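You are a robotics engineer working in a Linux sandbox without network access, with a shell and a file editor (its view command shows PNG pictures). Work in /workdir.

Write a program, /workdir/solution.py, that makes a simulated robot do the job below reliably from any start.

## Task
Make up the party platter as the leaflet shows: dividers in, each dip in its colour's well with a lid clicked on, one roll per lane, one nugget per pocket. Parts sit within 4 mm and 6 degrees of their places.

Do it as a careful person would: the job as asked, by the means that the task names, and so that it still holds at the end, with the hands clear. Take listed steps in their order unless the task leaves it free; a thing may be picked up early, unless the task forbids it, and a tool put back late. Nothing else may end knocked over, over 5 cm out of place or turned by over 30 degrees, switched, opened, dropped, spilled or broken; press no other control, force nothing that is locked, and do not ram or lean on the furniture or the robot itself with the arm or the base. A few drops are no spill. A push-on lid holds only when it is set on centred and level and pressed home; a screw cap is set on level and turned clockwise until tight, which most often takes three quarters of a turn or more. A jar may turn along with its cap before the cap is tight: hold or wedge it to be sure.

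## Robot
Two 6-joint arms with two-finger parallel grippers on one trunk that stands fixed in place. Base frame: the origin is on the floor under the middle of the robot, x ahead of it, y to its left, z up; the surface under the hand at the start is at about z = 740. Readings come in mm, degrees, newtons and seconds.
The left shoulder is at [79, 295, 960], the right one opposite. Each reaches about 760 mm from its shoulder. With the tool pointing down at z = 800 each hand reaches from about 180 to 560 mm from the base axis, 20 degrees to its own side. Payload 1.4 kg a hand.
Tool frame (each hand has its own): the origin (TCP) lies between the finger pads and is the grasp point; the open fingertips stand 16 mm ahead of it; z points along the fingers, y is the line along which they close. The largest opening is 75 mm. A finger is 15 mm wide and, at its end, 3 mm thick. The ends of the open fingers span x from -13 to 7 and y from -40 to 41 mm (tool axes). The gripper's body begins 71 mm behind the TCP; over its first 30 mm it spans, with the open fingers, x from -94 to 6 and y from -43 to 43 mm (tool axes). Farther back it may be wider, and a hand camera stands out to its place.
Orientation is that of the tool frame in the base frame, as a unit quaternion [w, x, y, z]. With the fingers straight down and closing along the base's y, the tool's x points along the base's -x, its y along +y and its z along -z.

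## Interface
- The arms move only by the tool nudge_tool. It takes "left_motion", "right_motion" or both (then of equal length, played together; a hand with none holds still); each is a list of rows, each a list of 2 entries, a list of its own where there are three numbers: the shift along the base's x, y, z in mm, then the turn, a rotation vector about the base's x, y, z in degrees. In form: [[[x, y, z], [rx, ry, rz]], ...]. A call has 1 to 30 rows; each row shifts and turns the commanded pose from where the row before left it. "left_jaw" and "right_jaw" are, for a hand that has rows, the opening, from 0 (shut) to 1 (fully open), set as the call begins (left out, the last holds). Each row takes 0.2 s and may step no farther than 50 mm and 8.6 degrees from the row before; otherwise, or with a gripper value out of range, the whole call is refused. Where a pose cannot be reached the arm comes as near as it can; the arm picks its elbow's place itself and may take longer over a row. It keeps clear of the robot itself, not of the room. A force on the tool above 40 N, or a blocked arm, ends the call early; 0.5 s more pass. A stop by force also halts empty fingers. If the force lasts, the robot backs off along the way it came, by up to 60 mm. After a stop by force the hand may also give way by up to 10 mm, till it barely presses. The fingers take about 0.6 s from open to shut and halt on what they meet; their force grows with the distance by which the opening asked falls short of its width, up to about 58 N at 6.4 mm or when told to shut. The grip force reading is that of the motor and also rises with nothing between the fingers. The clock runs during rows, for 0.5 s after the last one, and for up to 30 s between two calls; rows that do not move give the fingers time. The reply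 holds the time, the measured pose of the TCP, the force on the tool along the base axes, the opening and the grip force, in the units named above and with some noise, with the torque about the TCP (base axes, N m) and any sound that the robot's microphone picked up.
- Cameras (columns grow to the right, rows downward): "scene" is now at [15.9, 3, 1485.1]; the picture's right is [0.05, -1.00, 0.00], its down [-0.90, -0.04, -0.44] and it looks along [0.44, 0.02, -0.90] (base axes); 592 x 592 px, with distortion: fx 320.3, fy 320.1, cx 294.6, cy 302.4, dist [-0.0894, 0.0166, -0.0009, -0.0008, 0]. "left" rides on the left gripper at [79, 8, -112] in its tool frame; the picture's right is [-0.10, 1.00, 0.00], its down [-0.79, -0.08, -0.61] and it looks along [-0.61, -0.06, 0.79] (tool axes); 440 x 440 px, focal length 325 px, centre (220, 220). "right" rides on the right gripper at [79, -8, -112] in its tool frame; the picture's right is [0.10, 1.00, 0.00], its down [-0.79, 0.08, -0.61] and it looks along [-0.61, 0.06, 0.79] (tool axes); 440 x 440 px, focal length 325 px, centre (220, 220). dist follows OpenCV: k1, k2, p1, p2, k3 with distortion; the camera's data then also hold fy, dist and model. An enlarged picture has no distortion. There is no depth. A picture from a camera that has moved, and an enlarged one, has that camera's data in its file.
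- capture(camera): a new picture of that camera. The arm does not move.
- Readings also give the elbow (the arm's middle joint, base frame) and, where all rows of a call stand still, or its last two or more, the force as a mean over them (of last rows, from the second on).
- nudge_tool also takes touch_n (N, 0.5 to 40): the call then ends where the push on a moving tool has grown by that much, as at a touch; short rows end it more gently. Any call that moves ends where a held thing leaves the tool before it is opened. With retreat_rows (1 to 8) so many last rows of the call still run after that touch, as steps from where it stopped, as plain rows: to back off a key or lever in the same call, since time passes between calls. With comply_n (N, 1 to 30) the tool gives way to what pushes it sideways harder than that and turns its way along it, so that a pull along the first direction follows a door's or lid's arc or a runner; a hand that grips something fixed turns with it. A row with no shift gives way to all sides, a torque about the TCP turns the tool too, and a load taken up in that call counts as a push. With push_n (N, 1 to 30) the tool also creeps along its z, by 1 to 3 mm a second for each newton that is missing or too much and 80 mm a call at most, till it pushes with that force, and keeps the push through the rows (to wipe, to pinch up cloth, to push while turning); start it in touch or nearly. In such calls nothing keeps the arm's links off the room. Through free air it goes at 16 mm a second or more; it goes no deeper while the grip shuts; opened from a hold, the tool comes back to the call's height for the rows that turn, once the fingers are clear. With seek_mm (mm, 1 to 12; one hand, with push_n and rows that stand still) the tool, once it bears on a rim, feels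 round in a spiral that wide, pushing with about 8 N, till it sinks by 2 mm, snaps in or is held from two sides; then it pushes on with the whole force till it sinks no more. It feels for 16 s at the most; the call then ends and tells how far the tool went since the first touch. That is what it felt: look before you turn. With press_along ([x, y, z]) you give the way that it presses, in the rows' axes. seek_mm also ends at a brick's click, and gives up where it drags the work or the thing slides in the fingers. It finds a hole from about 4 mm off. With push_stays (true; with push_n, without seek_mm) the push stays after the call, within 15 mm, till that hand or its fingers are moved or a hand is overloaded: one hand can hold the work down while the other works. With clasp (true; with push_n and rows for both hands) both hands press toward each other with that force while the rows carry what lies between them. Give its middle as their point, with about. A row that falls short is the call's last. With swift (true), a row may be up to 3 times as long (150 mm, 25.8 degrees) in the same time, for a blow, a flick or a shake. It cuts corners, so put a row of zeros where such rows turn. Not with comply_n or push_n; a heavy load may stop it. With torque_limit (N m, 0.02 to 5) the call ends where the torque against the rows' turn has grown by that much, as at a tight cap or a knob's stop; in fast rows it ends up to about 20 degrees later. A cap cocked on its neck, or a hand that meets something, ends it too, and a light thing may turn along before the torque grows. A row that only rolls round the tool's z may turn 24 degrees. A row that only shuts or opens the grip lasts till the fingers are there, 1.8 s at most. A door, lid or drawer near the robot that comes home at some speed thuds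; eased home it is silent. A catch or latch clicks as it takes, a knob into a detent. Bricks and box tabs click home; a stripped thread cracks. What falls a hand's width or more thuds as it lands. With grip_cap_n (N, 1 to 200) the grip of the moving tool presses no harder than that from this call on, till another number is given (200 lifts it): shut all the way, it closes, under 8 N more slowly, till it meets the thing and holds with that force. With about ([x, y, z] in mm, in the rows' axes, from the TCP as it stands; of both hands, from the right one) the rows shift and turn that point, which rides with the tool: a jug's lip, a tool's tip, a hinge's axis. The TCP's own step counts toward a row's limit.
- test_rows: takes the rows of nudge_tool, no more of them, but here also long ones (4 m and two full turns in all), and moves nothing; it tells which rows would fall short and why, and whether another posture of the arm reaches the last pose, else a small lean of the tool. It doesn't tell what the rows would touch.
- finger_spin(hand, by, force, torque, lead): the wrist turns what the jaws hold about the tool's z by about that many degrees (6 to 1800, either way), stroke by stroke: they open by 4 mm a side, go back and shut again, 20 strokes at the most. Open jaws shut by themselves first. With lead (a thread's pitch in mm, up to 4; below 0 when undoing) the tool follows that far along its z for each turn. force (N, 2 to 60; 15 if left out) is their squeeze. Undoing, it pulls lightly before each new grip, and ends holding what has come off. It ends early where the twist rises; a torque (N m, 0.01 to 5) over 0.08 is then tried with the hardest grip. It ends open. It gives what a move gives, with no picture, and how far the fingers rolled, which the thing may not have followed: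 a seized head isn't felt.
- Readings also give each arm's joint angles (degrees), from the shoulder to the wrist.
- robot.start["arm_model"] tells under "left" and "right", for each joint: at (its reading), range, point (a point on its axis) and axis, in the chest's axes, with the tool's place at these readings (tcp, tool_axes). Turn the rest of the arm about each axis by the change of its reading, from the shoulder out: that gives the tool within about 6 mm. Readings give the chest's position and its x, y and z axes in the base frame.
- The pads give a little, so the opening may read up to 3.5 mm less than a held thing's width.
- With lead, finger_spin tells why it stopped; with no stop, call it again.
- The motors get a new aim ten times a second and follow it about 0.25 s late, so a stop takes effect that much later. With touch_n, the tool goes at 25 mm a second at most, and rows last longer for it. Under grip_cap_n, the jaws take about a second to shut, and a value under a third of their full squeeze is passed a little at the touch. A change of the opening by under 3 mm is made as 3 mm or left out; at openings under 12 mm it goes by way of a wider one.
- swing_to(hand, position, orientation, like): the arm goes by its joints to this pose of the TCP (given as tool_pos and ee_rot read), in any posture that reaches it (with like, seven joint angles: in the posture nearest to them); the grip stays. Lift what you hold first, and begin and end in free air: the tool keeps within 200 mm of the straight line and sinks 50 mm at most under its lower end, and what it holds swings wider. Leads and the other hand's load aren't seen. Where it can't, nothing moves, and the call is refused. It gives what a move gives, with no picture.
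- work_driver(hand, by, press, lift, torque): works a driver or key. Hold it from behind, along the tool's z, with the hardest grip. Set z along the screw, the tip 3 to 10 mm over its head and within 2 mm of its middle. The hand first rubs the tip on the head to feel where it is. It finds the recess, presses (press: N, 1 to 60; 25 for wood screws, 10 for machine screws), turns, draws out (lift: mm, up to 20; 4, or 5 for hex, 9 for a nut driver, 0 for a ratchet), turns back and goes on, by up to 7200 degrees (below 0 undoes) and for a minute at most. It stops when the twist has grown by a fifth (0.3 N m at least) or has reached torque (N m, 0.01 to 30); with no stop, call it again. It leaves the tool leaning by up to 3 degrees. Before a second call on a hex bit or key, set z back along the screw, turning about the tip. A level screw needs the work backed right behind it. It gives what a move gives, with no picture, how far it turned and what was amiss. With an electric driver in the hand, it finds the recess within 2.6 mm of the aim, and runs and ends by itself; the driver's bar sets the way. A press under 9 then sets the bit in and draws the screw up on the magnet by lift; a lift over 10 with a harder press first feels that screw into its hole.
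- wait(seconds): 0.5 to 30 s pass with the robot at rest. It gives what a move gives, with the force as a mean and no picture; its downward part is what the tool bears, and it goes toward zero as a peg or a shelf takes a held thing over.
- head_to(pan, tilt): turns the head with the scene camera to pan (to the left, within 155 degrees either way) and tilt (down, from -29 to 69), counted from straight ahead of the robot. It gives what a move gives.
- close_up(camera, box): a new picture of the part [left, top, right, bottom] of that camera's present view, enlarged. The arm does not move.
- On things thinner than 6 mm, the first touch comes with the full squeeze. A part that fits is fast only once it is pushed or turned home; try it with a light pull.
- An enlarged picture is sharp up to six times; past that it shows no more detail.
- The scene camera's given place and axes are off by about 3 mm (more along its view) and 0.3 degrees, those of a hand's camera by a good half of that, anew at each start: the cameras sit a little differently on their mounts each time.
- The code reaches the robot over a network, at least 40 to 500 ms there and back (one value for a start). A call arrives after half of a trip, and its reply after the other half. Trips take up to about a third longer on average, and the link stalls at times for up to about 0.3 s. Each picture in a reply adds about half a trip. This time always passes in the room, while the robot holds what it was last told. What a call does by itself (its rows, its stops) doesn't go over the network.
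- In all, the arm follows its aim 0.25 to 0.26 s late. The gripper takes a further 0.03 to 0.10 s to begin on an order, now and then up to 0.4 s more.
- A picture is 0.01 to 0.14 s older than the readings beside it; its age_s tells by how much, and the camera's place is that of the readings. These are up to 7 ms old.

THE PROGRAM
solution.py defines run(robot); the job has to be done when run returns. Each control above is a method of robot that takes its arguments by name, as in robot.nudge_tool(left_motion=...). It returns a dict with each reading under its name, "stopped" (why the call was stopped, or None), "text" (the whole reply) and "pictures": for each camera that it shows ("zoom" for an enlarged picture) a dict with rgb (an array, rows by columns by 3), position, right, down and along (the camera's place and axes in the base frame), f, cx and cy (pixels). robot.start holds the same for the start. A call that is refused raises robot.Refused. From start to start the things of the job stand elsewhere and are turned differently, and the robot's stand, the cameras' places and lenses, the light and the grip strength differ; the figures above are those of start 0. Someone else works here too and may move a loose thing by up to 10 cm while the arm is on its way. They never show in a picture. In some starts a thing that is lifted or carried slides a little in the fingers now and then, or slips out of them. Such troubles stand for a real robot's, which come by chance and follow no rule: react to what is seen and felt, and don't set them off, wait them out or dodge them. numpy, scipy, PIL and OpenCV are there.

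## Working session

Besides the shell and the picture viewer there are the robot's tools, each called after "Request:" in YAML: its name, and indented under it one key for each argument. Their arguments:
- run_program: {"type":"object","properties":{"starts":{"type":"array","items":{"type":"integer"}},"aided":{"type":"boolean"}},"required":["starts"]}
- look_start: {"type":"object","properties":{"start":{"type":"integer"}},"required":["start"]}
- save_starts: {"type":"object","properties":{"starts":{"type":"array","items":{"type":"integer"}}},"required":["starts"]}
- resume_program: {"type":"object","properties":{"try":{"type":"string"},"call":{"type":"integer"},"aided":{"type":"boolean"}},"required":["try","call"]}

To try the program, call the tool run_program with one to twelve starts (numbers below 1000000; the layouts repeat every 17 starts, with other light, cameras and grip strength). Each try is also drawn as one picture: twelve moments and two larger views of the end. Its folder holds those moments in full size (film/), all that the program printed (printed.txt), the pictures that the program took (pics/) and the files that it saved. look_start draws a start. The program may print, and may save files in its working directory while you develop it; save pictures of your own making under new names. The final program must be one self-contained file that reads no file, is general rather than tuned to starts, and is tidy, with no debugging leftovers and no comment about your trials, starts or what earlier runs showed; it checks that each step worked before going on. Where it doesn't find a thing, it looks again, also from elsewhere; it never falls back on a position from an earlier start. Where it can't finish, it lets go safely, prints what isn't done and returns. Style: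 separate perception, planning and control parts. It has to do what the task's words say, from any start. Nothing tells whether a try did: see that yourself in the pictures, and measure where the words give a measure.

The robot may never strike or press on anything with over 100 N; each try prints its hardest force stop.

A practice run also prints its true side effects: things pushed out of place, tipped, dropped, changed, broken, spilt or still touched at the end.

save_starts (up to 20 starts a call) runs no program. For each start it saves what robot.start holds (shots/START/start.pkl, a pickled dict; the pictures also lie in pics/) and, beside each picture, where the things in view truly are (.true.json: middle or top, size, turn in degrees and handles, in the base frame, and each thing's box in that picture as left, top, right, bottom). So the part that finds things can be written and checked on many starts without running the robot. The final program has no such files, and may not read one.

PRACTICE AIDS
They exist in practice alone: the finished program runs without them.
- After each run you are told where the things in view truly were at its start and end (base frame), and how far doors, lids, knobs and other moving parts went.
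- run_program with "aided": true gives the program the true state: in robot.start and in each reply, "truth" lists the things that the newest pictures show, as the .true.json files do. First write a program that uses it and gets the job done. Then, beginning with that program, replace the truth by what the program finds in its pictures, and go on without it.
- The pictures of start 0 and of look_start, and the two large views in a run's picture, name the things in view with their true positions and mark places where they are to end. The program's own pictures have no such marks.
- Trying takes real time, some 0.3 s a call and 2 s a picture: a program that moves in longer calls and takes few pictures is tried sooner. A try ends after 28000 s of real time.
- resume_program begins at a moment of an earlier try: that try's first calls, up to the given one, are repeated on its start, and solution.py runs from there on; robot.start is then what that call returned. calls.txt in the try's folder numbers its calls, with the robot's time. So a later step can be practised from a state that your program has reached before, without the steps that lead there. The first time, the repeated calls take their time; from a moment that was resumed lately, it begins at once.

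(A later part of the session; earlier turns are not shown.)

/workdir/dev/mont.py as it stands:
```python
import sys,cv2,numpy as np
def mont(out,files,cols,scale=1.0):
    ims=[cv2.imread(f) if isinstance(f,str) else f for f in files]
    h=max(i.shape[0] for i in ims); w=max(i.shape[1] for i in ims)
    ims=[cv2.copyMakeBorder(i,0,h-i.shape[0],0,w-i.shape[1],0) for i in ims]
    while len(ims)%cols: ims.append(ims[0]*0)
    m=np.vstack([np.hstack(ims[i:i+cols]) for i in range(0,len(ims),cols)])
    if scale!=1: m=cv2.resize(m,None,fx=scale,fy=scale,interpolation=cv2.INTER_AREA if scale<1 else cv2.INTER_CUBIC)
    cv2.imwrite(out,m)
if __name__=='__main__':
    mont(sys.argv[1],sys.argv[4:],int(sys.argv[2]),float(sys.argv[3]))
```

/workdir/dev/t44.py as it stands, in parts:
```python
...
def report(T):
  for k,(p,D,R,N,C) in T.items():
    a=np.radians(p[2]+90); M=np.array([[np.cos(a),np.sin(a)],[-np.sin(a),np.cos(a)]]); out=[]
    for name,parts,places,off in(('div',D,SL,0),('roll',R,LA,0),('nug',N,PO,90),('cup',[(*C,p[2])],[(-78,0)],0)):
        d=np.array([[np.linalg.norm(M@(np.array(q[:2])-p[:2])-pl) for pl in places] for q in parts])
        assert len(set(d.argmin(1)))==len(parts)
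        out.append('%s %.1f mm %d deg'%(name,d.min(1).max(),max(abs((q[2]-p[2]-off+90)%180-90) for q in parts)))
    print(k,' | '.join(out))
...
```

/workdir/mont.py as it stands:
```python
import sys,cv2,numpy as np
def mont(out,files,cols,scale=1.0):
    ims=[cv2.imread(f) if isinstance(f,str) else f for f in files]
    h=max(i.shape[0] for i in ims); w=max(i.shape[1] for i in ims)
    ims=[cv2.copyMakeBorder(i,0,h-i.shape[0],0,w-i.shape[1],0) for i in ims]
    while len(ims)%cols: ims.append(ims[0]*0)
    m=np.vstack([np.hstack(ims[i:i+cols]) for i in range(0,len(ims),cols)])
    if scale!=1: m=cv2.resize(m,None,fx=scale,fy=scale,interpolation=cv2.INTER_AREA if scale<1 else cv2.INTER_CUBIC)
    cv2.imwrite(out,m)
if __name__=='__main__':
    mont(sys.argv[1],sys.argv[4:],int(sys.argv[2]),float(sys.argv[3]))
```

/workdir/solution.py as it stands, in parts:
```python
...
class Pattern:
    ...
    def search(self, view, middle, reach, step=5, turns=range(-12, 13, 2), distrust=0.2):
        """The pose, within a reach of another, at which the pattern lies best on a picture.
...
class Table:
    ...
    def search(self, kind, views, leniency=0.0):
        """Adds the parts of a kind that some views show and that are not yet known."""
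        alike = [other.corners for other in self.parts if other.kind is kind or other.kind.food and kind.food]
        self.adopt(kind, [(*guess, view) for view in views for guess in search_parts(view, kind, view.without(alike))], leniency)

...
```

Request:
run_program:
  starts: [1051,1052,1053,1054,1055,1056,1057,1058,1059,1060]

```text
start 1051: the program ran to its end; ended at 1582 s after 740 calls; force stops 0; side effects: none; picture: runs/075_start1051/film.png
truly, at the start (base frame, mm): party platter middle [352.0, 107.0, 755.0], turned -85.0 degrees; platter divider middle [345.0, -293.0, 767.0], turned -90.0 degrees; platter divider middle [345.0, -339.0, 767.0], turned -90.0 degrees; golden spring roll middle [192.0, 492.0, 760.0], turned -85.0 degrees; golden spring roll middle [250.0, 500.0, 760.0], turned -90.0 degrees; golden spring roll middle [308.0, 495.0, 760.0], turned -87.0 degrees; golden spring roll middle [366.0, 503.0, 760.0], turned -91.0 degrees; golden spring roll middle [424.0, 499.0, 760.0], turned -86.0 degrees; golden spring roll middle [482.0, 506.0, 760.0], turned -89.0 degrees; golden nugget middle [178.0, 354.0, 759.0], turned -97.0 degrees; golden nugget middle [254.0, 371.0, 759.0], turned -94.0 degrees; golden nugget middle [312.0, 365.0, 759.0], turned 94.0 degrees; golden nugget middle [370.0, 374.0, 759.0], turned -85.0 degrees; golden nugget middle [428.0, 342.0, 759.0], turned -101.0 degrees; chilli dip cup middle [352.0, -155.0, 764.0], turned 84.0 degrees; mustard dip cup middle [536.0, -193.0, 760.0], turned -178.0 degrees
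truly, at the end (base frame, mm): party platter middle [352.0, 107.0, 755.0], turned -85.0 degrees; platter divider middle [356.0, 66.0, 765.0], turned -85.0 degrees; platter divider middle [348.0, 149.0, 765.0], turned -85.0 degrees; golden spring roll middle [442.0, 221.0, 758.0], turned -87.0 degrees; golden spring roll middle [324.0, 211.0, 758.0], turned -85.0 degrees; golden spring roll middle [364.0, 214.0, 758.0], turned -85.0 degrees; golden spring roll middle [285.0, 207.0, 758.0], turned -85.0 degrees; golden spring roll middle [403.0, 218.0, 758.0], turned -85.0 degrees; golden spring roll middle [246.0, 204.0, 758.0], turned -86.0 degrees; golden nugget middle [280.0, 23.0, 757.0], turned -176.0 degrees; golden nugget middle [364.0, -28.0, 757.0], turned -173.0 degrees; golden nugget middle [286.0, -34.0, 757.0], turned 5.0 degrees; golden nugget middle [438.0, 35.0, 757.0], turned -174.0 degrees; golden nugget middle [442.0, -21.0, 757.0], turned -174.0 degrees; golden nugget middle [360.0, 29.0, 757.0], turned 3.0 degrees; chilli dip cup middle [274.0, 100.0, 762.0], turned 89.0 degrees
Trying anew: the lid is not where it was
The platter is made up.

start 1052: the program ran to its end; ended at 1786 s after 873 calls; force stops 0; side effects: none; picture: runs/075_start1052/film.png
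truly, at the start (base frame, mm): party platter middle [450.0, -66.0, 755.0], turned -90.0 degrees; platter divider middle [430.0, -460.0, 767.0], turned -88.0 degrees; platter divider middle [432.0, -506.0, 767.0], turned -88.0 degrees; golden spring roll middle [300.0, 301.0, 760.0], turned -87.0 degrees; golden spring roll middle [358.0, 307.0, 760.0], turned -92.0 degrees; golden spring roll middle [416.0, 301.0, 760.0], turned -89.0 degrees; golden spring roll middle [474.0, 307.0, 760.0], turned -93.0 degrees; golden spring roll middle [532.0, 301.0, 760.0], turned -88.0 degrees; golden spring roll middle [590.0, 307.0, 760.0], turned -91.0 degrees; golden nugget middle [296.0, 156.0, 759.0], turned -96.0 degrees; golden nugget middle [358.0, 178.0, 759.0], turned -96.0 degrees; golden nugget middle [416.0, 170.0, 759.0], turned 92.0 degrees; golden nugget middle [474.0, 178.0, 759.0], turned -87.0 degrees; golden nugget middle [554.0, 203.0, 759.0], turned -66.0 degrees; golden nugget middle [683.0, 249.0, 751.0], turned -34.0 degrees; chilli dip cup middle [413.0, -306.0, 764.0], turned -88.0 degrees
truly, at the end (base frame, mm): party platter middle [450.0, -66.0, 755.0], turned -90.0 degrees; platter divider middle [451.0, -108.0, 765.0], turned -90.0 degrees; platter divider middle [450.0, -24.0, 765.0], turned -90.0 degrees; golden spring roll middle [430.0, 40.0, 758.0], turned -90.0 degrees; golden spring roll middle [469.0, 39.0, 758.0], turned -90.0 degrees; golden spring roll middle [549.0, 39.0, 758.0], turned -91.0 degrees; golden spring roll middle [391.0, 39.0, 758.0], turned -90.0 degrees; golden spring roll middle [510.0, 40.0, 758.0], turned -90.0 degrees; golden spring roll middle [353.0, 39.0, 758.0], turned 89.0 degrees; golden nugget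 middle [530.0, -201.0, 757.0], turned -179.0 degrees; golden nugget middle [452.0, -202.0, 757.0], turned -177.0 degrees; golden nugget middle [373.0, -202.0, 757.0], turned 1.0 degrees; golden nugget middle [530.0, -142.0, 757.0], turned -178.0 degrees; golden nugget middle [372.0, -144.0, 757.0], turned 2.0 degrees; golden nugget middle [453.0, -143.0, 757.0], turned -3.0 degrees; chilli dip cup middle [373.0, -66.0, 762.0], turned -88.0 degrees
Trying anew: the left arm was stopped: stopped in row 9 (left hand): the held thing left the tool; the commanded pose is now the measured one
The platter is made up.

start 1053: the program ran to its end; ended at 1846 s after 843 calls; force stops 0; side effects: none; picture: runs/075_start1053/film.png
truly, at the start (base frame, mm): party platter middle [376.0, 31.0, 755.0], turned -88.0 degrees; platter divider middle [327.0, -355.0, 767.0], turned -89.0 degrees; platter divider middle [328.0, -401.0, 767.0], turned -89.0 degrees; golden spring roll middle [243.0, 420.0, 760.0], turned -88.0 degrees; golden spring roll middle [302.0, 418.0, 760.0], turned -85.0 degrees; golden spring roll middle [359.0, 429.0, 760.0], turned -89.0 degrees; golden spring roll middle [417.0, 427.0, 760.0], turned -84.0 degrees; golden spring roll middle [475.0, 437.0, 760.0], turned -87.0 degrees; golden nugget middle [184.0, 327.0, 759.0], turned 95.0 degrees; golden nugget middle [249.0, 280.0, 759.0], turned -83.0 degrees; golden nugget middle [312.0, 288.0, 759.0], turned 96.0 degrees; golden nugget middle [369.0, 300.0, 759.0], turned -83.0 degrees; golden nugget middle [417.0, 338.0, 759.0], turned -81.0 degrees; golden nugget middle [507.0, 341.0, 759.0], turned 121.0 degrees; chilli dip cup middle [314.0, -201.0, 764.0],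 turned -89.0 degrees; mustard dip cup middle [493.0, -303.0, 764.0], turned 9.0 degrees
truly, at the end (base frame, mm): party platter middle [376.0, 31.0, 755.0], turned -88.0 degrees; platter divider middle [374.0, 73.0, 765.0], turned -88.0 degrees; platter divider middle [377.0, -11.0, 765.0], turned -88.0 degrees; golden spring roll middle [273.0, 133.0, 758.0], turned -89.0 degrees; golden spring roll middle [312.0, 133.0, 758.0], turned -89.0 degrees; golden spring roll middle [392.0, 136.0, 758.0], turned -89.0 degrees; golden spring roll middle [471.0, 139.0, 758.0], turned -89.0 degrees; golden spring roll middle [353.0, 135.0, 758.0], turned -88.0 degrees; golden spring roll middle [431.0, 138.0, 758.0], turned -88.0 degrees; golden nugget middle [300.0, -51.0, 757.0], turned -177.0 degrees; golden nugget middle [302.0, -106.0, 757.0], turned 2.0 degrees; golden nugget middle [379.0, -47.0, 757.0], turned -178.0 degrees; golden nugget middle [457.0, -45.0, 757.0], turned -1.0 degrees; golden nugget middle [382.0, -105.0, 757.0], turned 0.0 degrees; golden nugget middle [459.0, -104.0, 757.0], turned -177.0 degrees; chilli dip cup middle [297.0, 28.0, 762.0], turned -87.0 degrees
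The platter is made up.

start 1054: the program ran to its end; ended at 1956 s after 874 calls; force stops 0; side effects: none; picture: runs/075_start1054/film.png
truly, at the start (base frame, mm): party platter middle [350.0, -16.0, 755.0], turned -90.0 degrees; platter divider middle [345.0, -393.0, 767.0], turned -90.0 degrees; platter divider middle [345.0, -439.0, 767.0], turned -90.0 degrees; golden spring roll middle [177.0, 400.0, 760.0], turned 90.0 degrees; golden spring roll middle [239.0, 393.0, 760.0], turned 90.0 degrees; golden spring roll middle [316.0, 351.0, 760.0], turned -89.0 degrees; golden spring roll middle [374.0, 357.0, 760.0], turned -93.0 degrees; golden spring roll middle [432.0, 351.0, 760.0], turned -88.0 degrees; golden spring roll middle [490.0, 357.0, 760.0], turned -91.0 degrees; golden nugget middle [217.0, 282.0, 759.0], turned -3.0 degrees; golden nugget middle [254.0, 195.0, 759.0], turned -100.0 degrees; golden nugget middle [316.0, 220.0, 759.0], turned 92.0 degrees; golden nugget middle [374.0, 228.0, 759.0], turned -87.0 degrees; golden nugget middle [626.0, 238.0, 751.0], turned -133.0 degrees; golden nugget middle [490.0, 228.0, 759.0], turned -94.0 degrees; chilli dip cup middle [335.0, -239.0, 764.0], turned -90.0 degrees
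truly, at the end (base frame, mm): party platter middle [350.0, -16.0, 755.0], turned -90.0 degrees; platter divider middle [350.0, 26.0, 765.0], turned -90.0 degrees; platter divider middle [350.0, -58.0, 765.0], turned -90.0 degrees; golden spring roll middle [250.0, 89.0, 758.0], turned -91.0 degrees; golden spring roll middle [289.0, 89.0, 758.0], turned 89.0 degrees; golden spring roll middle [409.0, 89.0, 758.0], turned -89.0 degrees; golden spring roll middle [331.0, 89.0, 758.0], turned -90.0 degrees; golden spring roll middle [369.0, 90.0, 758.0], turned -91.0 degrees; golden spring roll middle [448.0, 90.0, 758.0], turned -90.0 degrees; golden nugget middle [352.0, -93.0, 757.0], turned -179.0 degrees; golden nugget middle [428.0, -154.0, 757.0], turned 180.0 degrees; golden nugget middle [429.0, -94.0, 757.0], turned -178.0 degrees; golden nugget middle [273.0, -152.0, 757.0], turned -2.0 degrees; golden nugget middle [272.0, -95.0, 757.0], turned 180.0 degrees; golden nugget middle [351.0, -151.0, 757.0], turned -177.0 degrees; chilli dip cup middle [272.0, -17.0, 762.0], turned -89.0 degrees
Trying anew: the left arm was stopped: out of reach
The platter is made up.

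start 1055: the program ran to its end; ended at 1895 s after 855 calls; force stops 0; side effects: none; picture: runs/075_start1055/film.png
truly, at the start (base frame, mm): party platter middle [409.0, -13.0, 755.0], turned -90.0 degrees; platter divider middle [445.0, -393.0, 767.0], turned -90.0 degrees; platter divider middle [445.0, -439.0, 767.0], turned -90.0 degrees; golden spring roll middle [294.0, 422.0, 760.0], turned 90.0 degrees; golden spring roll middle [342.0, 377.0, 760.0], turned -91.0 degrees; golden spring roll middle [400.0, 372.0, 760.0], turned -88.0 degrees; golden spring roll middle [458.0, 380.0, 760.0], turned -92.0 degrees; golden spring roll middle [516.0, 375.0, 760.0], turned -87.0 degrees; golden spring roll middle [594.0, 432.0, 760.0], turned 0.0 degrees; golden nugget middle [287.0, 239.0, 759.0], turned -84.0 degrees; golden nugget middle [401.0, 244.0, 759.0], turned -124.0 degrees; golden nugget middle [584.0, 375.0, 759.0], turned 2.0 degrees; golden nugget middle [461.0, 251.0, 759.0], turned -86.0 degrees; golden nugget middle [548.0, 245.0, 759.0], turned 143.0 degrees; golden nugget middle [753.0, 226.0, 751.0], turned 60.0 degrees; chilli dip cup middle [477.0, -246.0, 764.0], turned -152.0 degrees
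truly, at the end (base frame, mm): party platter middle [409.0, -13.0, 755.0], turned -90.0 degrees; platter divider middle [408.0, -55.0, 765.0], turned -90.0 degrees; platter divider middle [408.0, 29.0, 765.0], turned -90.0 degrees; golden spring roll middle [348.0, 92.0, 758.0], turned 88.0 degrees; golden spring roll middle [507.0, 92.0, 758.0], turned -90.0 degrees; golden spring roll middle [429.0, 92.0, 758.0], turned -90.0 degrees; golden spring roll middle [468.0, 93.0, 758.0], turned -90.0 degrees; golden spring roll middle [389.0, 92.0, 758.0], turned -90.0 degrees; golden spring roll middle [309.0, 92.0, 758.0], turned -90.0 degrees; golden nugget middle [487.0, -151.0, 757.0], turned 177.0 degrees; golden nugget middle [333.0, -149.0, 757.0], turned -178.0 degrees; golden nugget middle [409.0, -150.0, 757.0], turned 0.0 degrees; golden nugget middle [411.0, -92.0, 757.0], turned -2.0 degrees; golden nugget middle [488.0, -91.0, 757.0], turned -178.0 degrees; golden nugget middle [330.0, -91.0, 757.0], turned -1.0 degrees; chilli dip cup middle [331.0, -14.0, 762.0], turned -152.0 degrees
Trying anew: the fingers missed the lid
Trying anew: the fingers do not get down beside the roll
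The platter is made up.

start 1056: the program ran to its end; ended at 1640 s after 796 calls; force stops 0; side effects: none; picture: runs/075_start1056/film.png
truly, at the start (base frame, mm): party platter middle [350.0, 34.0, 755.0], turned -90.0 degrees; platter divider middle [345.0, -343.0, 767.0], turned -90.0 degrees; platter divider middle [345.0, -389.0, 767.0], turned -90.0 degrees; golden spring roll middle [200.0, 401.0, 760.0], turned -87.0 degrees; golden spring roll middle [258.0, 407.0, 760.0], turned -92.0 degrees; golden spring roll middle [316.0, 401.0, 760.0], turned -89.0 degrees; golden spring roll middle [374.0, 407.0, 760.0], turned -93.0 degrees; golden spring roll middle [434.0, 466.0, 760.0], turned -78.0 degrees; golden spring roll middle [494.0, 471.0, 760.0], turned -86.0 degrees; golden nugget middle [200.0, 270.0, 759.0], turned -85.0 degrees; golden nugget middle [258.0, 278.0, 759.0], turned -96.0 degrees; golden nugget middle [316.0, 270.0, 759.0], turned 92.0 degrees; golden nugget middle [374.0, 278.0, 759.0], turned -87.0 degrees; golden nugget middle [462.0, 269.0, 759.0], turned 19.0 degrees; golden nugget middle [628.0, 313.0, 751.0], turned 85.0 degrees; chilli dip cup middle [335.0, -189.0, 764.0], turned -90.0 degrees
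truly, at the end (base frame, mm): party platter middle [350.0, 34.0, 755.0], turned -90.0 degrees; platter divider middle [349.0, -8.0, 765.0], turned -90.0 degrees; platter divider middle [349.0, 76.0, 765.0], turned -90.0 degrees; golden spring roll middle [252.0, 139.0, 758.0], turned -91.0 degrees; golden spring roll middle [290.0, 140.0, 758.0], turned -90.0 degrees; golden spring roll middle [447.0, 140.0, 758.0], turned -90.0 degrees; golden spring roll middle [369.0, 140.0, 758.0], turned -90.0 degrees; golden spring roll middle [329.0, 140.0, 758.0], turned -89.0 degrees; golden spring roll middle [407.0, 140.0, 758.0], turned -89.0 degrees; golden nugget middle [350.0, -44.0, 757.0], turned 180.0 degrees; golden nugget middle [348.0, -102.0, 757.0], turned 178.0 degrees; golden nugget middle [430.0, -44.0, 757.0], turned 180.0 degrees; golden nugget middle [271.0, -103.0, 757.0], turned 0.0 degrees; golden nugget middle [429.0, -102.0, 757.0], turned -1.0 degrees; golden nugget middle [273.0, -45.0, 757.0], turned -1.0 degrees; chilli dip cup middle [271.0, 33.0, 762.0], turned -91.0 degrees
The platter is made up.

start 1057: the program ran to its end; ended at 1898 s after 901 calls; force stops 0; side effects: none; picture: runs/075_start1057/film.png
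truly, at the start (base frame, mm): party platter middle [365.0, -75.0, 755.0], turned -91.0 degrees; platter divider middle [327.0, -462.0, 767.0], turned -91.0 degrees; golden spring roll middle [200.0, 301.0, 760.0], turned -87.0 degrees; golden spring roll middle [258.0, 307.0, 760.0], turned -92.0 degrees; golden spring roll middle [316.0, 301.0, 760.0], turned -89.0 degrees; golden spring roll middle [374.0, 307.0, 760.0], turned -93.0 degrees; golden spring roll middle [432.0, 301.0, 760.0], turned -88.0 degrees; golden spring roll middle [490.0, 307.0, 760.0], turned -91.0 degrees; golden nugget middle [200.0, 170.0, 759.0], turned -85.0 degrees; golden nugget middle [258.0, 178.0, 759.0], turned -96.0 degrees; golden nugget middle [316.0, 170.0, 759.0], turned 92.0 degrees; golden nugget middle [388.0, 147.0, 759.0], turned -63.0 degrees; golden nugget middle [617.0, 183.0, 751.0], turned 11.0 degrees; golden nugget middle [479.0, 198.0, 759.0], turned 156.0 degrees; chilli dip cup middle [353.0, -317.0, 764.0], turned -93.0 degrees; mustard dip cup middle [460.0, -325.0, 764.0], turned -173.0 degrees
truly, at the end (base frame, mm): party platter middle [365.0, -75.0, 755.0], turned -91.0 degrees; platter divider middle [365.0, -33.0, 765.0], turned -91.0 degrees; platter divider middle [365.0, -117.0, 765.0], turned -91.0 degrees; golden spring roll middle [268.0, 31.0, 758.0], turned -90.0 degrees; golden spring roll middle [425.0, 30.0, 758.0], turned -90.0 degrees; golden spring roll middle [385.0, 30.0, 758.0], turned -91.0 degrees; golden spring roll middle [346.0, 30.0, 758.0], turned -90.0 degrees; golden spring roll middle [306.0, 31.0, 758.0], turned -91.0 degrees; golden spring roll middle [464.0, 30.0, 758.0], turned -91.0 degrees; golden nugget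 middle [288.0, -152.0, 757.0], turned -178.0 degrees; golden nugget middle [441.0, -213.0, 757.0], turned 178.0 degrees; golden nugget middle [362.0, -212.0, 757.0], turned 0.0 degrees; golden nugget middle [288.0, -211.0, 757.0], turned -3.0 degrees; golden nugget middle [366.0, -153.0, 757.0], turned -2.0 degrees; golden nugget middle [444.0, -153.0, 757.0], turned -3.0 degrees; chilli dip cup middle [286.0, -75.0, 762.0], turned -94.0 degrees
Trying anew: the dip is not where it was
The platter is made up.

start 1058: the program ran to its end; ended at 1623 s after 737 calls; force stops 0; side effects: none; picture: runs/075_start1058/film.png
truly, at the start (base frame, mm): party platter middle [317.0, 20.0, 755.0], turned -88.0 degrees; platter divider middle [339.0, -377.0, 767.0], turned -89.0 degrees; platter divider middle [340.0, -423.0, 767.0], turned -89.0 degrees; golden spring roll middle [189.0, 436.0, 760.0], turned -85.0 degrees; golden spring roll middle [246.0, 444.0, 760.0], turned -90.0 degrees; golden spring roll middle [305.0, 440.0, 760.0], turned -87.0 degrees; golden spring roll middle [362.0, 448.0, 760.0], turned -91.0 degrees; golden spring roll middle [421.0, 443.0, 760.0], turned -86.0 degrees; golden spring roll middle [531.0, 478.0, 756.0], turned 137.0 degrees; golden nugget middle [193.0, 305.0, 759.0], turned -83.0 degrees; golden nugget middle [251.0, 315.0, 759.0], turned -94.0 degrees; golden nugget middle [309.0, 309.0, 759.0], turned 94.0 degrees; golden nugget middle [367.0, 319.0, 759.0], turned -85.0 degrees; golden nugget middle [425.0, 313.0, 759.0], turned 88.0 degrees; golden nugget middle [479.0, 354.0, 759.0], turned 97.0 degrees; chilli dip cup middle [327.0, -223.0, 764.0], turned -89.0 degrees
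truly, at the end (base frame, mm): party platter middle [317.0, 20.0, 755.0], turned -88.0 degrees; platter divider middle [318.0, -22.0, 765.0], turned -88.0 degrees; platter divider middle [314.0, 62.0, 765.0], turned -88.0 degrees; golden spring roll middle [213.0, 121.0, 758.0], turned -88.0 degrees; golden spring roll middle [292.0, 125.0, 758.0], turned 92.0 degrees; golden spring roll middle [371.0, 127.0, 758.0], turned -87.0 degrees; golden spring roll middle [332.0, 128.0, 758.0], turned -88.0 degrees; golden spring roll middle [412.0, 129.0, 758.0], turned -88.0 degrees; golden spring roll middle [255.0, 123.0, 758.0], turned 93.0 degrees; golden nugget middle [242.0, -62.0, 757.0], turned 0.0 degrees; golden nugget middle [324.0, -118.0, 757.0], turned -177.0 degrees; golden nugget middle [398.0, -55.0, 757.0], turned -177.0 degrees; golden nugget middle [321.0, -60.0, 757.0], turned 0.0 degrees; golden nugget middle [244.0, -120.0, 757.0], turned 2.0 degrees; golden nugget middle [400.0, -112.0, 757.0], turned -176.0 degrees; chilli dip cup middle [239.0, 16.0, 762.0], turned -88.0 degrees
The platter is made up.

start 1059: the program ran to its end; ended at 1399 s after 666 calls; force stops 0; side effects: none; picture: runs/075_start1059/film.png
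truly, at the start (base frame, mm): party platter middle [342.0, 49.0, 755.0], turned -89.0 degrees; platter divider middle [345.0, -343.0, 767.0], turned -90.0 degrees; golden spring roll middle [179.0, 472.0, 760.0], turned 108.0 degrees; golden spring roll middle [241.0, 430.0, 760.0], turned -88.0 degrees; golden spring roll middle [299.0, 428.0, 760.0], turned -85.0 degrees; golden spring roll middle [356.0, 438.0, 760.0], turned -89.0 degrees; golden spring roll middle [415.0, 435.0, 760.0], turned -84.0 degrees; golden spring roll middle [531.0, 482.0, 752.0], turned 119.0 degrees; golden nugget middle [192.0, 290.0, 759.0], turned -81.0 degrees; golden nugget middle [249.0, 301.0, 759.0], turned -92.0 degrees; golden nugget middle [307.0, 297.0, 759.0], turned 96.0 degrees; golden nugget middle [365.0, 309.0, 759.0], turned -83.0 degrees; golden nugget middle [472.0, 347.0, 759.0], turned -7.0 degrees; golden nugget middle [563.0, 336.0, 751.0], turned 159.0 degrees; chilli dip cup middle [335.0, -189.0, 764.0], turned -90.0 degrees; mustard dip cup middle [430.0, -189.0, 764.0], turned -90.0 degrees
truly, at the end (base frame, mm): party platter middle [342.0, 49.0, 755.0], turned -89.0 degrees; platter divider middle [340.0, 91.0, 765.0], turned -89.0 degrees; platter divider middle [342.0, 7.0, 765.0], turned -89.0 degrees; golden spring roll middle [282.0, 153.0, 758.0], turned 90.0 degrees; golden spring roll middle [322.0, 153.0, 758.0], turned -90.0 degrees; golden spring roll middle [400.0, 156.0, 758.0], turned -89.0 degrees; golden spring roll middle [359.0, 155.0, 758.0], turned -90.0 degrees; golden spring roll middle [439.0, 155.0, 758.0], turned -90.0 degrees; golden spring roll middle [243.0, 152.0, 758.0], turned -90.0 degrees; golden nugget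 middle [265.0, -31.0, 757.0], turned -2.0 degrees; golden nugget middle [343.0, -29.0, 757.0], turned -177.0 degrees; golden nugget middle [344.0, -86.0, 757.0], turned -178.0 degrees; golden nugget middle [267.0, -90.0, 757.0], turned 1.0 degrees; golden nugget middle [420.0, -87.0, 757.0], turned -1.0 degrees; golden nugget middle [420.0, -28.0, 757.0], turned 179.0 degrees; chilli dip cup middle [264.0, 47.0, 762.0], turned -90.0 degrees
The platter is made up.

start 1060: the program ran to its end; ended at 1902 s after 850 calls; force stops 0; side effects: none; picture: runs/075_start1060/film.png
truly, at the start (base frame, mm): party platter middle [347.0, 46.0, 755.0], turned -93.0 degrees; platter divider middle [338.0, -362.0, 767.0], turned -86.0 degrees; platter divider middle [342.0, -408.0, 767.0], turned -86.0 degrees; golden spring roll middle [183.0, 421.0, 760.0], turned -85.0 degrees; golden spring roll middle [241.0, 429.0, 760.0], turned -90.0 degrees; golden spring roll middle [299.0, 424.0, 760.0], turned -87.0 degrees; golden spring roll middle [357.0, 432.0, 760.0], turned -91.0 degrees; golden spring roll middle [415.0, 428.0, 760.0], turned -86.0 degrees; golden spring roll middle [508.0, 462.0, 759.0], turned -33.0 degrees; golden nugget middle [187.0, 332.0, 759.0], turned -88.0 degrees; golden nugget middle [182.0, 269.0, 759.0], turned 169.0 degrees; golden nugget middle [301.0, 270.0, 759.0], turned 177.0 degrees; golden nugget middle [345.0, 341.0, 759.0], turned -175.0 degrees; golden nugget middle [419.0, 297.0, 759.0], turned 88.0 degrees; golden nugget middle [632.0, 261.0, 751.0], turned -89.0 degrees; chilli dip cup middle [317.0, -210.0, 764.0], turned -86.0 degrees
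truly, at the end (base frame, mm): party platter middle [347.0, 46.0, 755.0], turned -93.0 degrees; platter divider middle [349.0, 88.0, 765.0], turned -93.0 degrees; platter divider middle [344.0, 4.0, 765.0], turned -93.0 degrees; golden spring roll middle [254.0, 157.0, 758.0], turned -93.0 degrees; golden spring roll middle [333.0, 153.0, 758.0], turned -93.0 degrees; golden spring roll middle [371.0, 150.0, 758.0], turned -93.0 degrees; golden spring roll middle [451.0, 146.0, 758.0], turned -94.0 degrees; golden spring roll middle [413.0, 149.0, 758.0], turned -93.0 degrees; golden spring roll middle [292.0, 155.0, 758.0], turned -94.0 degrees; golden nugget middle [266.0, -28.0, 757.0], turned -5.0 degrees; golden nugget middle [421.0, -35.0, 757.0], turned 178.0 degrees; golden nugget middle [340.0, -89.0, 757.0], turned 179.0 degrees; golden nugget middle [417.0, -93.0, 757.0], turned 178.0 degrees; golden nugget middle [262.0, -87.0, 757.0], turned 177.0 degrees; golden nugget middle [342.0, -32.0, 757.0], turned -2.0 degrees; chilli dip cup middle [269.0, 50.0, 762.0], turned -88.0 degrees
The platter is made up.
```

```bash
cd /workdir/dev && python3 - <<'EOF'
from t44 import report
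report({
1051:((352,107,-85),[(356,66,-85),(348,149,-85)],[(442,221,-87),(324,211,-85),(364,214,-85),(285,207,-85),(403,218,-85),(246,204,-86)],[(280,23,-176),(364,-28,-173),(286,-34,5),(438,35,-174),(442,-21,-174),(360,29,3)],(274,100)),
1052:((450,-66,-90),[(451,-108,-90),(450,-24,-90)],[(430,40,-90),(469,39,-90),(549,39,-91),(391,39,-90),(510,40,-90),(353,39,89)],[(530,-201,-179),(452,-202,-177),(373,-202,1),(530,-142,-178),(372,-144,2),(453,-143,-3)],(373,-66)),
1053:((376,31,-88),[(374,73,-88),(377,-11,-88)],[(273,133,-89),(312,133,-89),(392,136,-89),(471,139,-89),(353,135,-88),(431,138,-88)],[(300,-51,-177),(302,-106,2),(379,-47,-178),(457,-45,-1),(382,-105,0),(459,-104,-177)],(297,28)),
1054:((350,-16,-90),[(350,26,-90),(350,-58,-90)],[(250,89,-91),(289,89,89),(409,89,-89),(331,89,-90),(369,90,-91),(448,90,-90)],[(352,-93,-179),(428,-154,180),(429,-94,-178),(273,-152,-2),(272,-95,180),(351,-151,-177)],(272,-17)),
1055:((409,-13,-90),[(408,-55,-90),(408,29,-90)],[(348,92,88),(507,92,-90),(429,92,-90),(468,93,-90),(389,92,-90),(309,92,-90)],[(487,-151,177),(333,-149,-178),(409,-150,0),(411,-92,-2),(488,-91,-178),(330,-91,-1)],(331,-14)),
1056:((350,34,-90),[(349,-8,-90),(349,76,-90)],[(252,139,-91),(290,140,-90),(447,140,-90),(369,140,-90),(329,140,-89),(407,140,-89)],[(350,-44,180),(348,-102,178),(430,-44,180),(271,-103,0),(429,-102,-1),(273,-45,-1)],(271,33)),
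1057:((365,-75,-91),[(365,-33,-91),(365,-117,-91)],[(268,31,-90),(425,30,-90),(385,30,-91),(346,30,-90),(306,31,-91),(464,30,-91)],[(288,-152,-178),(441,-213,178),(362,-212,0),(288,-211,-3),(366,-153,-2),(444,-153,-3)],(286,-75)),
1058:((317,20,-88),[(318,-22,-88),(314,62,-88)],[(213,121,-88),(292,125,92),(371,127,-87),(332,128,-88),(412,129,-88),(255,123,93)],[(242,-62,0),(324,-118,-177),(398,-55,-177),(321,-60,0),(244,-120,2),(400,-112,-176)],(239,16)),
1059:((342,49,-89),[(340,91,-89),(342,7,-89)],[(282,153,90),(322,153,-90),(400,156,-89),(359,155,-90),(439,155,-90),(243,152,-90)],[(265,-31,-2),(343,-29,-177),(344,-86,-178),(267,-90,1),(420,-87,-1),(420,-28,179)],(264,47)),
1060:((347,46,-93),[(349,88,-93),(344,4,-93)],[(254,157,-93),(333,153,-93),(371,150,-93),(451,146,-94),(413,149,-93),(292,155,-94)],[(266,-28,-5),(421,-35,178),(340,-89,179),(417,-93,178),(262,-87,177),(342,-32,-2)],(269,50)),
})
import glob,re
from mont import mont
fs=[]
for d in sorted(glob.glob('../runs/075_*')):
    z=sorted(glob.glob(d+'/pics/*_zoom.png'),key=lambda f:int(re.search(r'(\d+)_zoom',f).group(1))); fs.append(z[-3])
mont('../tmp/a.png',fs,5,0.66)
EOF
cd ..; md5sum solution.py; ls runs/075_start1052; grep -n -i "left the tool" -r runs/075_start1052/*.txt | head
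```

```text
1051 div 1.3 mm 0 deg | roll 1.6 mm 2 deg | nug 1.9 mm 2 deg | cup 0.4 mm 0 deg
1052 div 1.1 mm 0 deg | roll 1.9 mm 1 deg | nug 3.2 mm 3 deg | cup 1.0 mm 0 deg
1053 div 0.6 mm 0 deg | roll 2.2 mm 1 deg | nug 1.8 mm 3 deg | cup 1.1 mm 0 deg
1054 div 0.4 mm 0 deg | roll 2.1 mm 1 deg | nug 2.2 mm 3 deg | cup 1.0 mm 0 deg
1055 div 1.1 mm 0 deg | roll 2.1 mm 2 deg | nug 2.2 mm 3 deg | cup 1.0 mm 0 deg
1056 div 1.1 mm 0 deg | roll 2.2 mm 1 deg | nug 2.0 mm 2 deg | cup 1.4 mm 0 deg
1057 div 0.8 mm 0 deg | roll 1.9 mm 1 deg | nug 3.6 mm 3 deg | cup 1.7 mm 0 deg
1058 div 1.6 mm 0 deg | roll 2.3 mm 1 deg | nug 3.1 mm 2 deg | cup 1.3 mm 0 deg
1059 div 1.3 mm 0 deg | roll 2.3 mm 1 deg | nug 2.7 mm 3 deg | cup 0.6 mm 0 deg
1060 div 0.9 mm 0 deg | roll 1.5 mm 1 deg | nug 1.3 mm 2 deg | cup 0.1 mm 0 deg
efd6398aa3b6e3aaaf306e25989e8ba2  solution.py
calls.txt
film
film.png
pics
printed.txt
solution.py
runs/075_start1052/printed.txt:1:Trying anew: the left arm was stopped: stopped in row 9 (left hand): the held thing left the tool; the commanded pose is now the measured one
```

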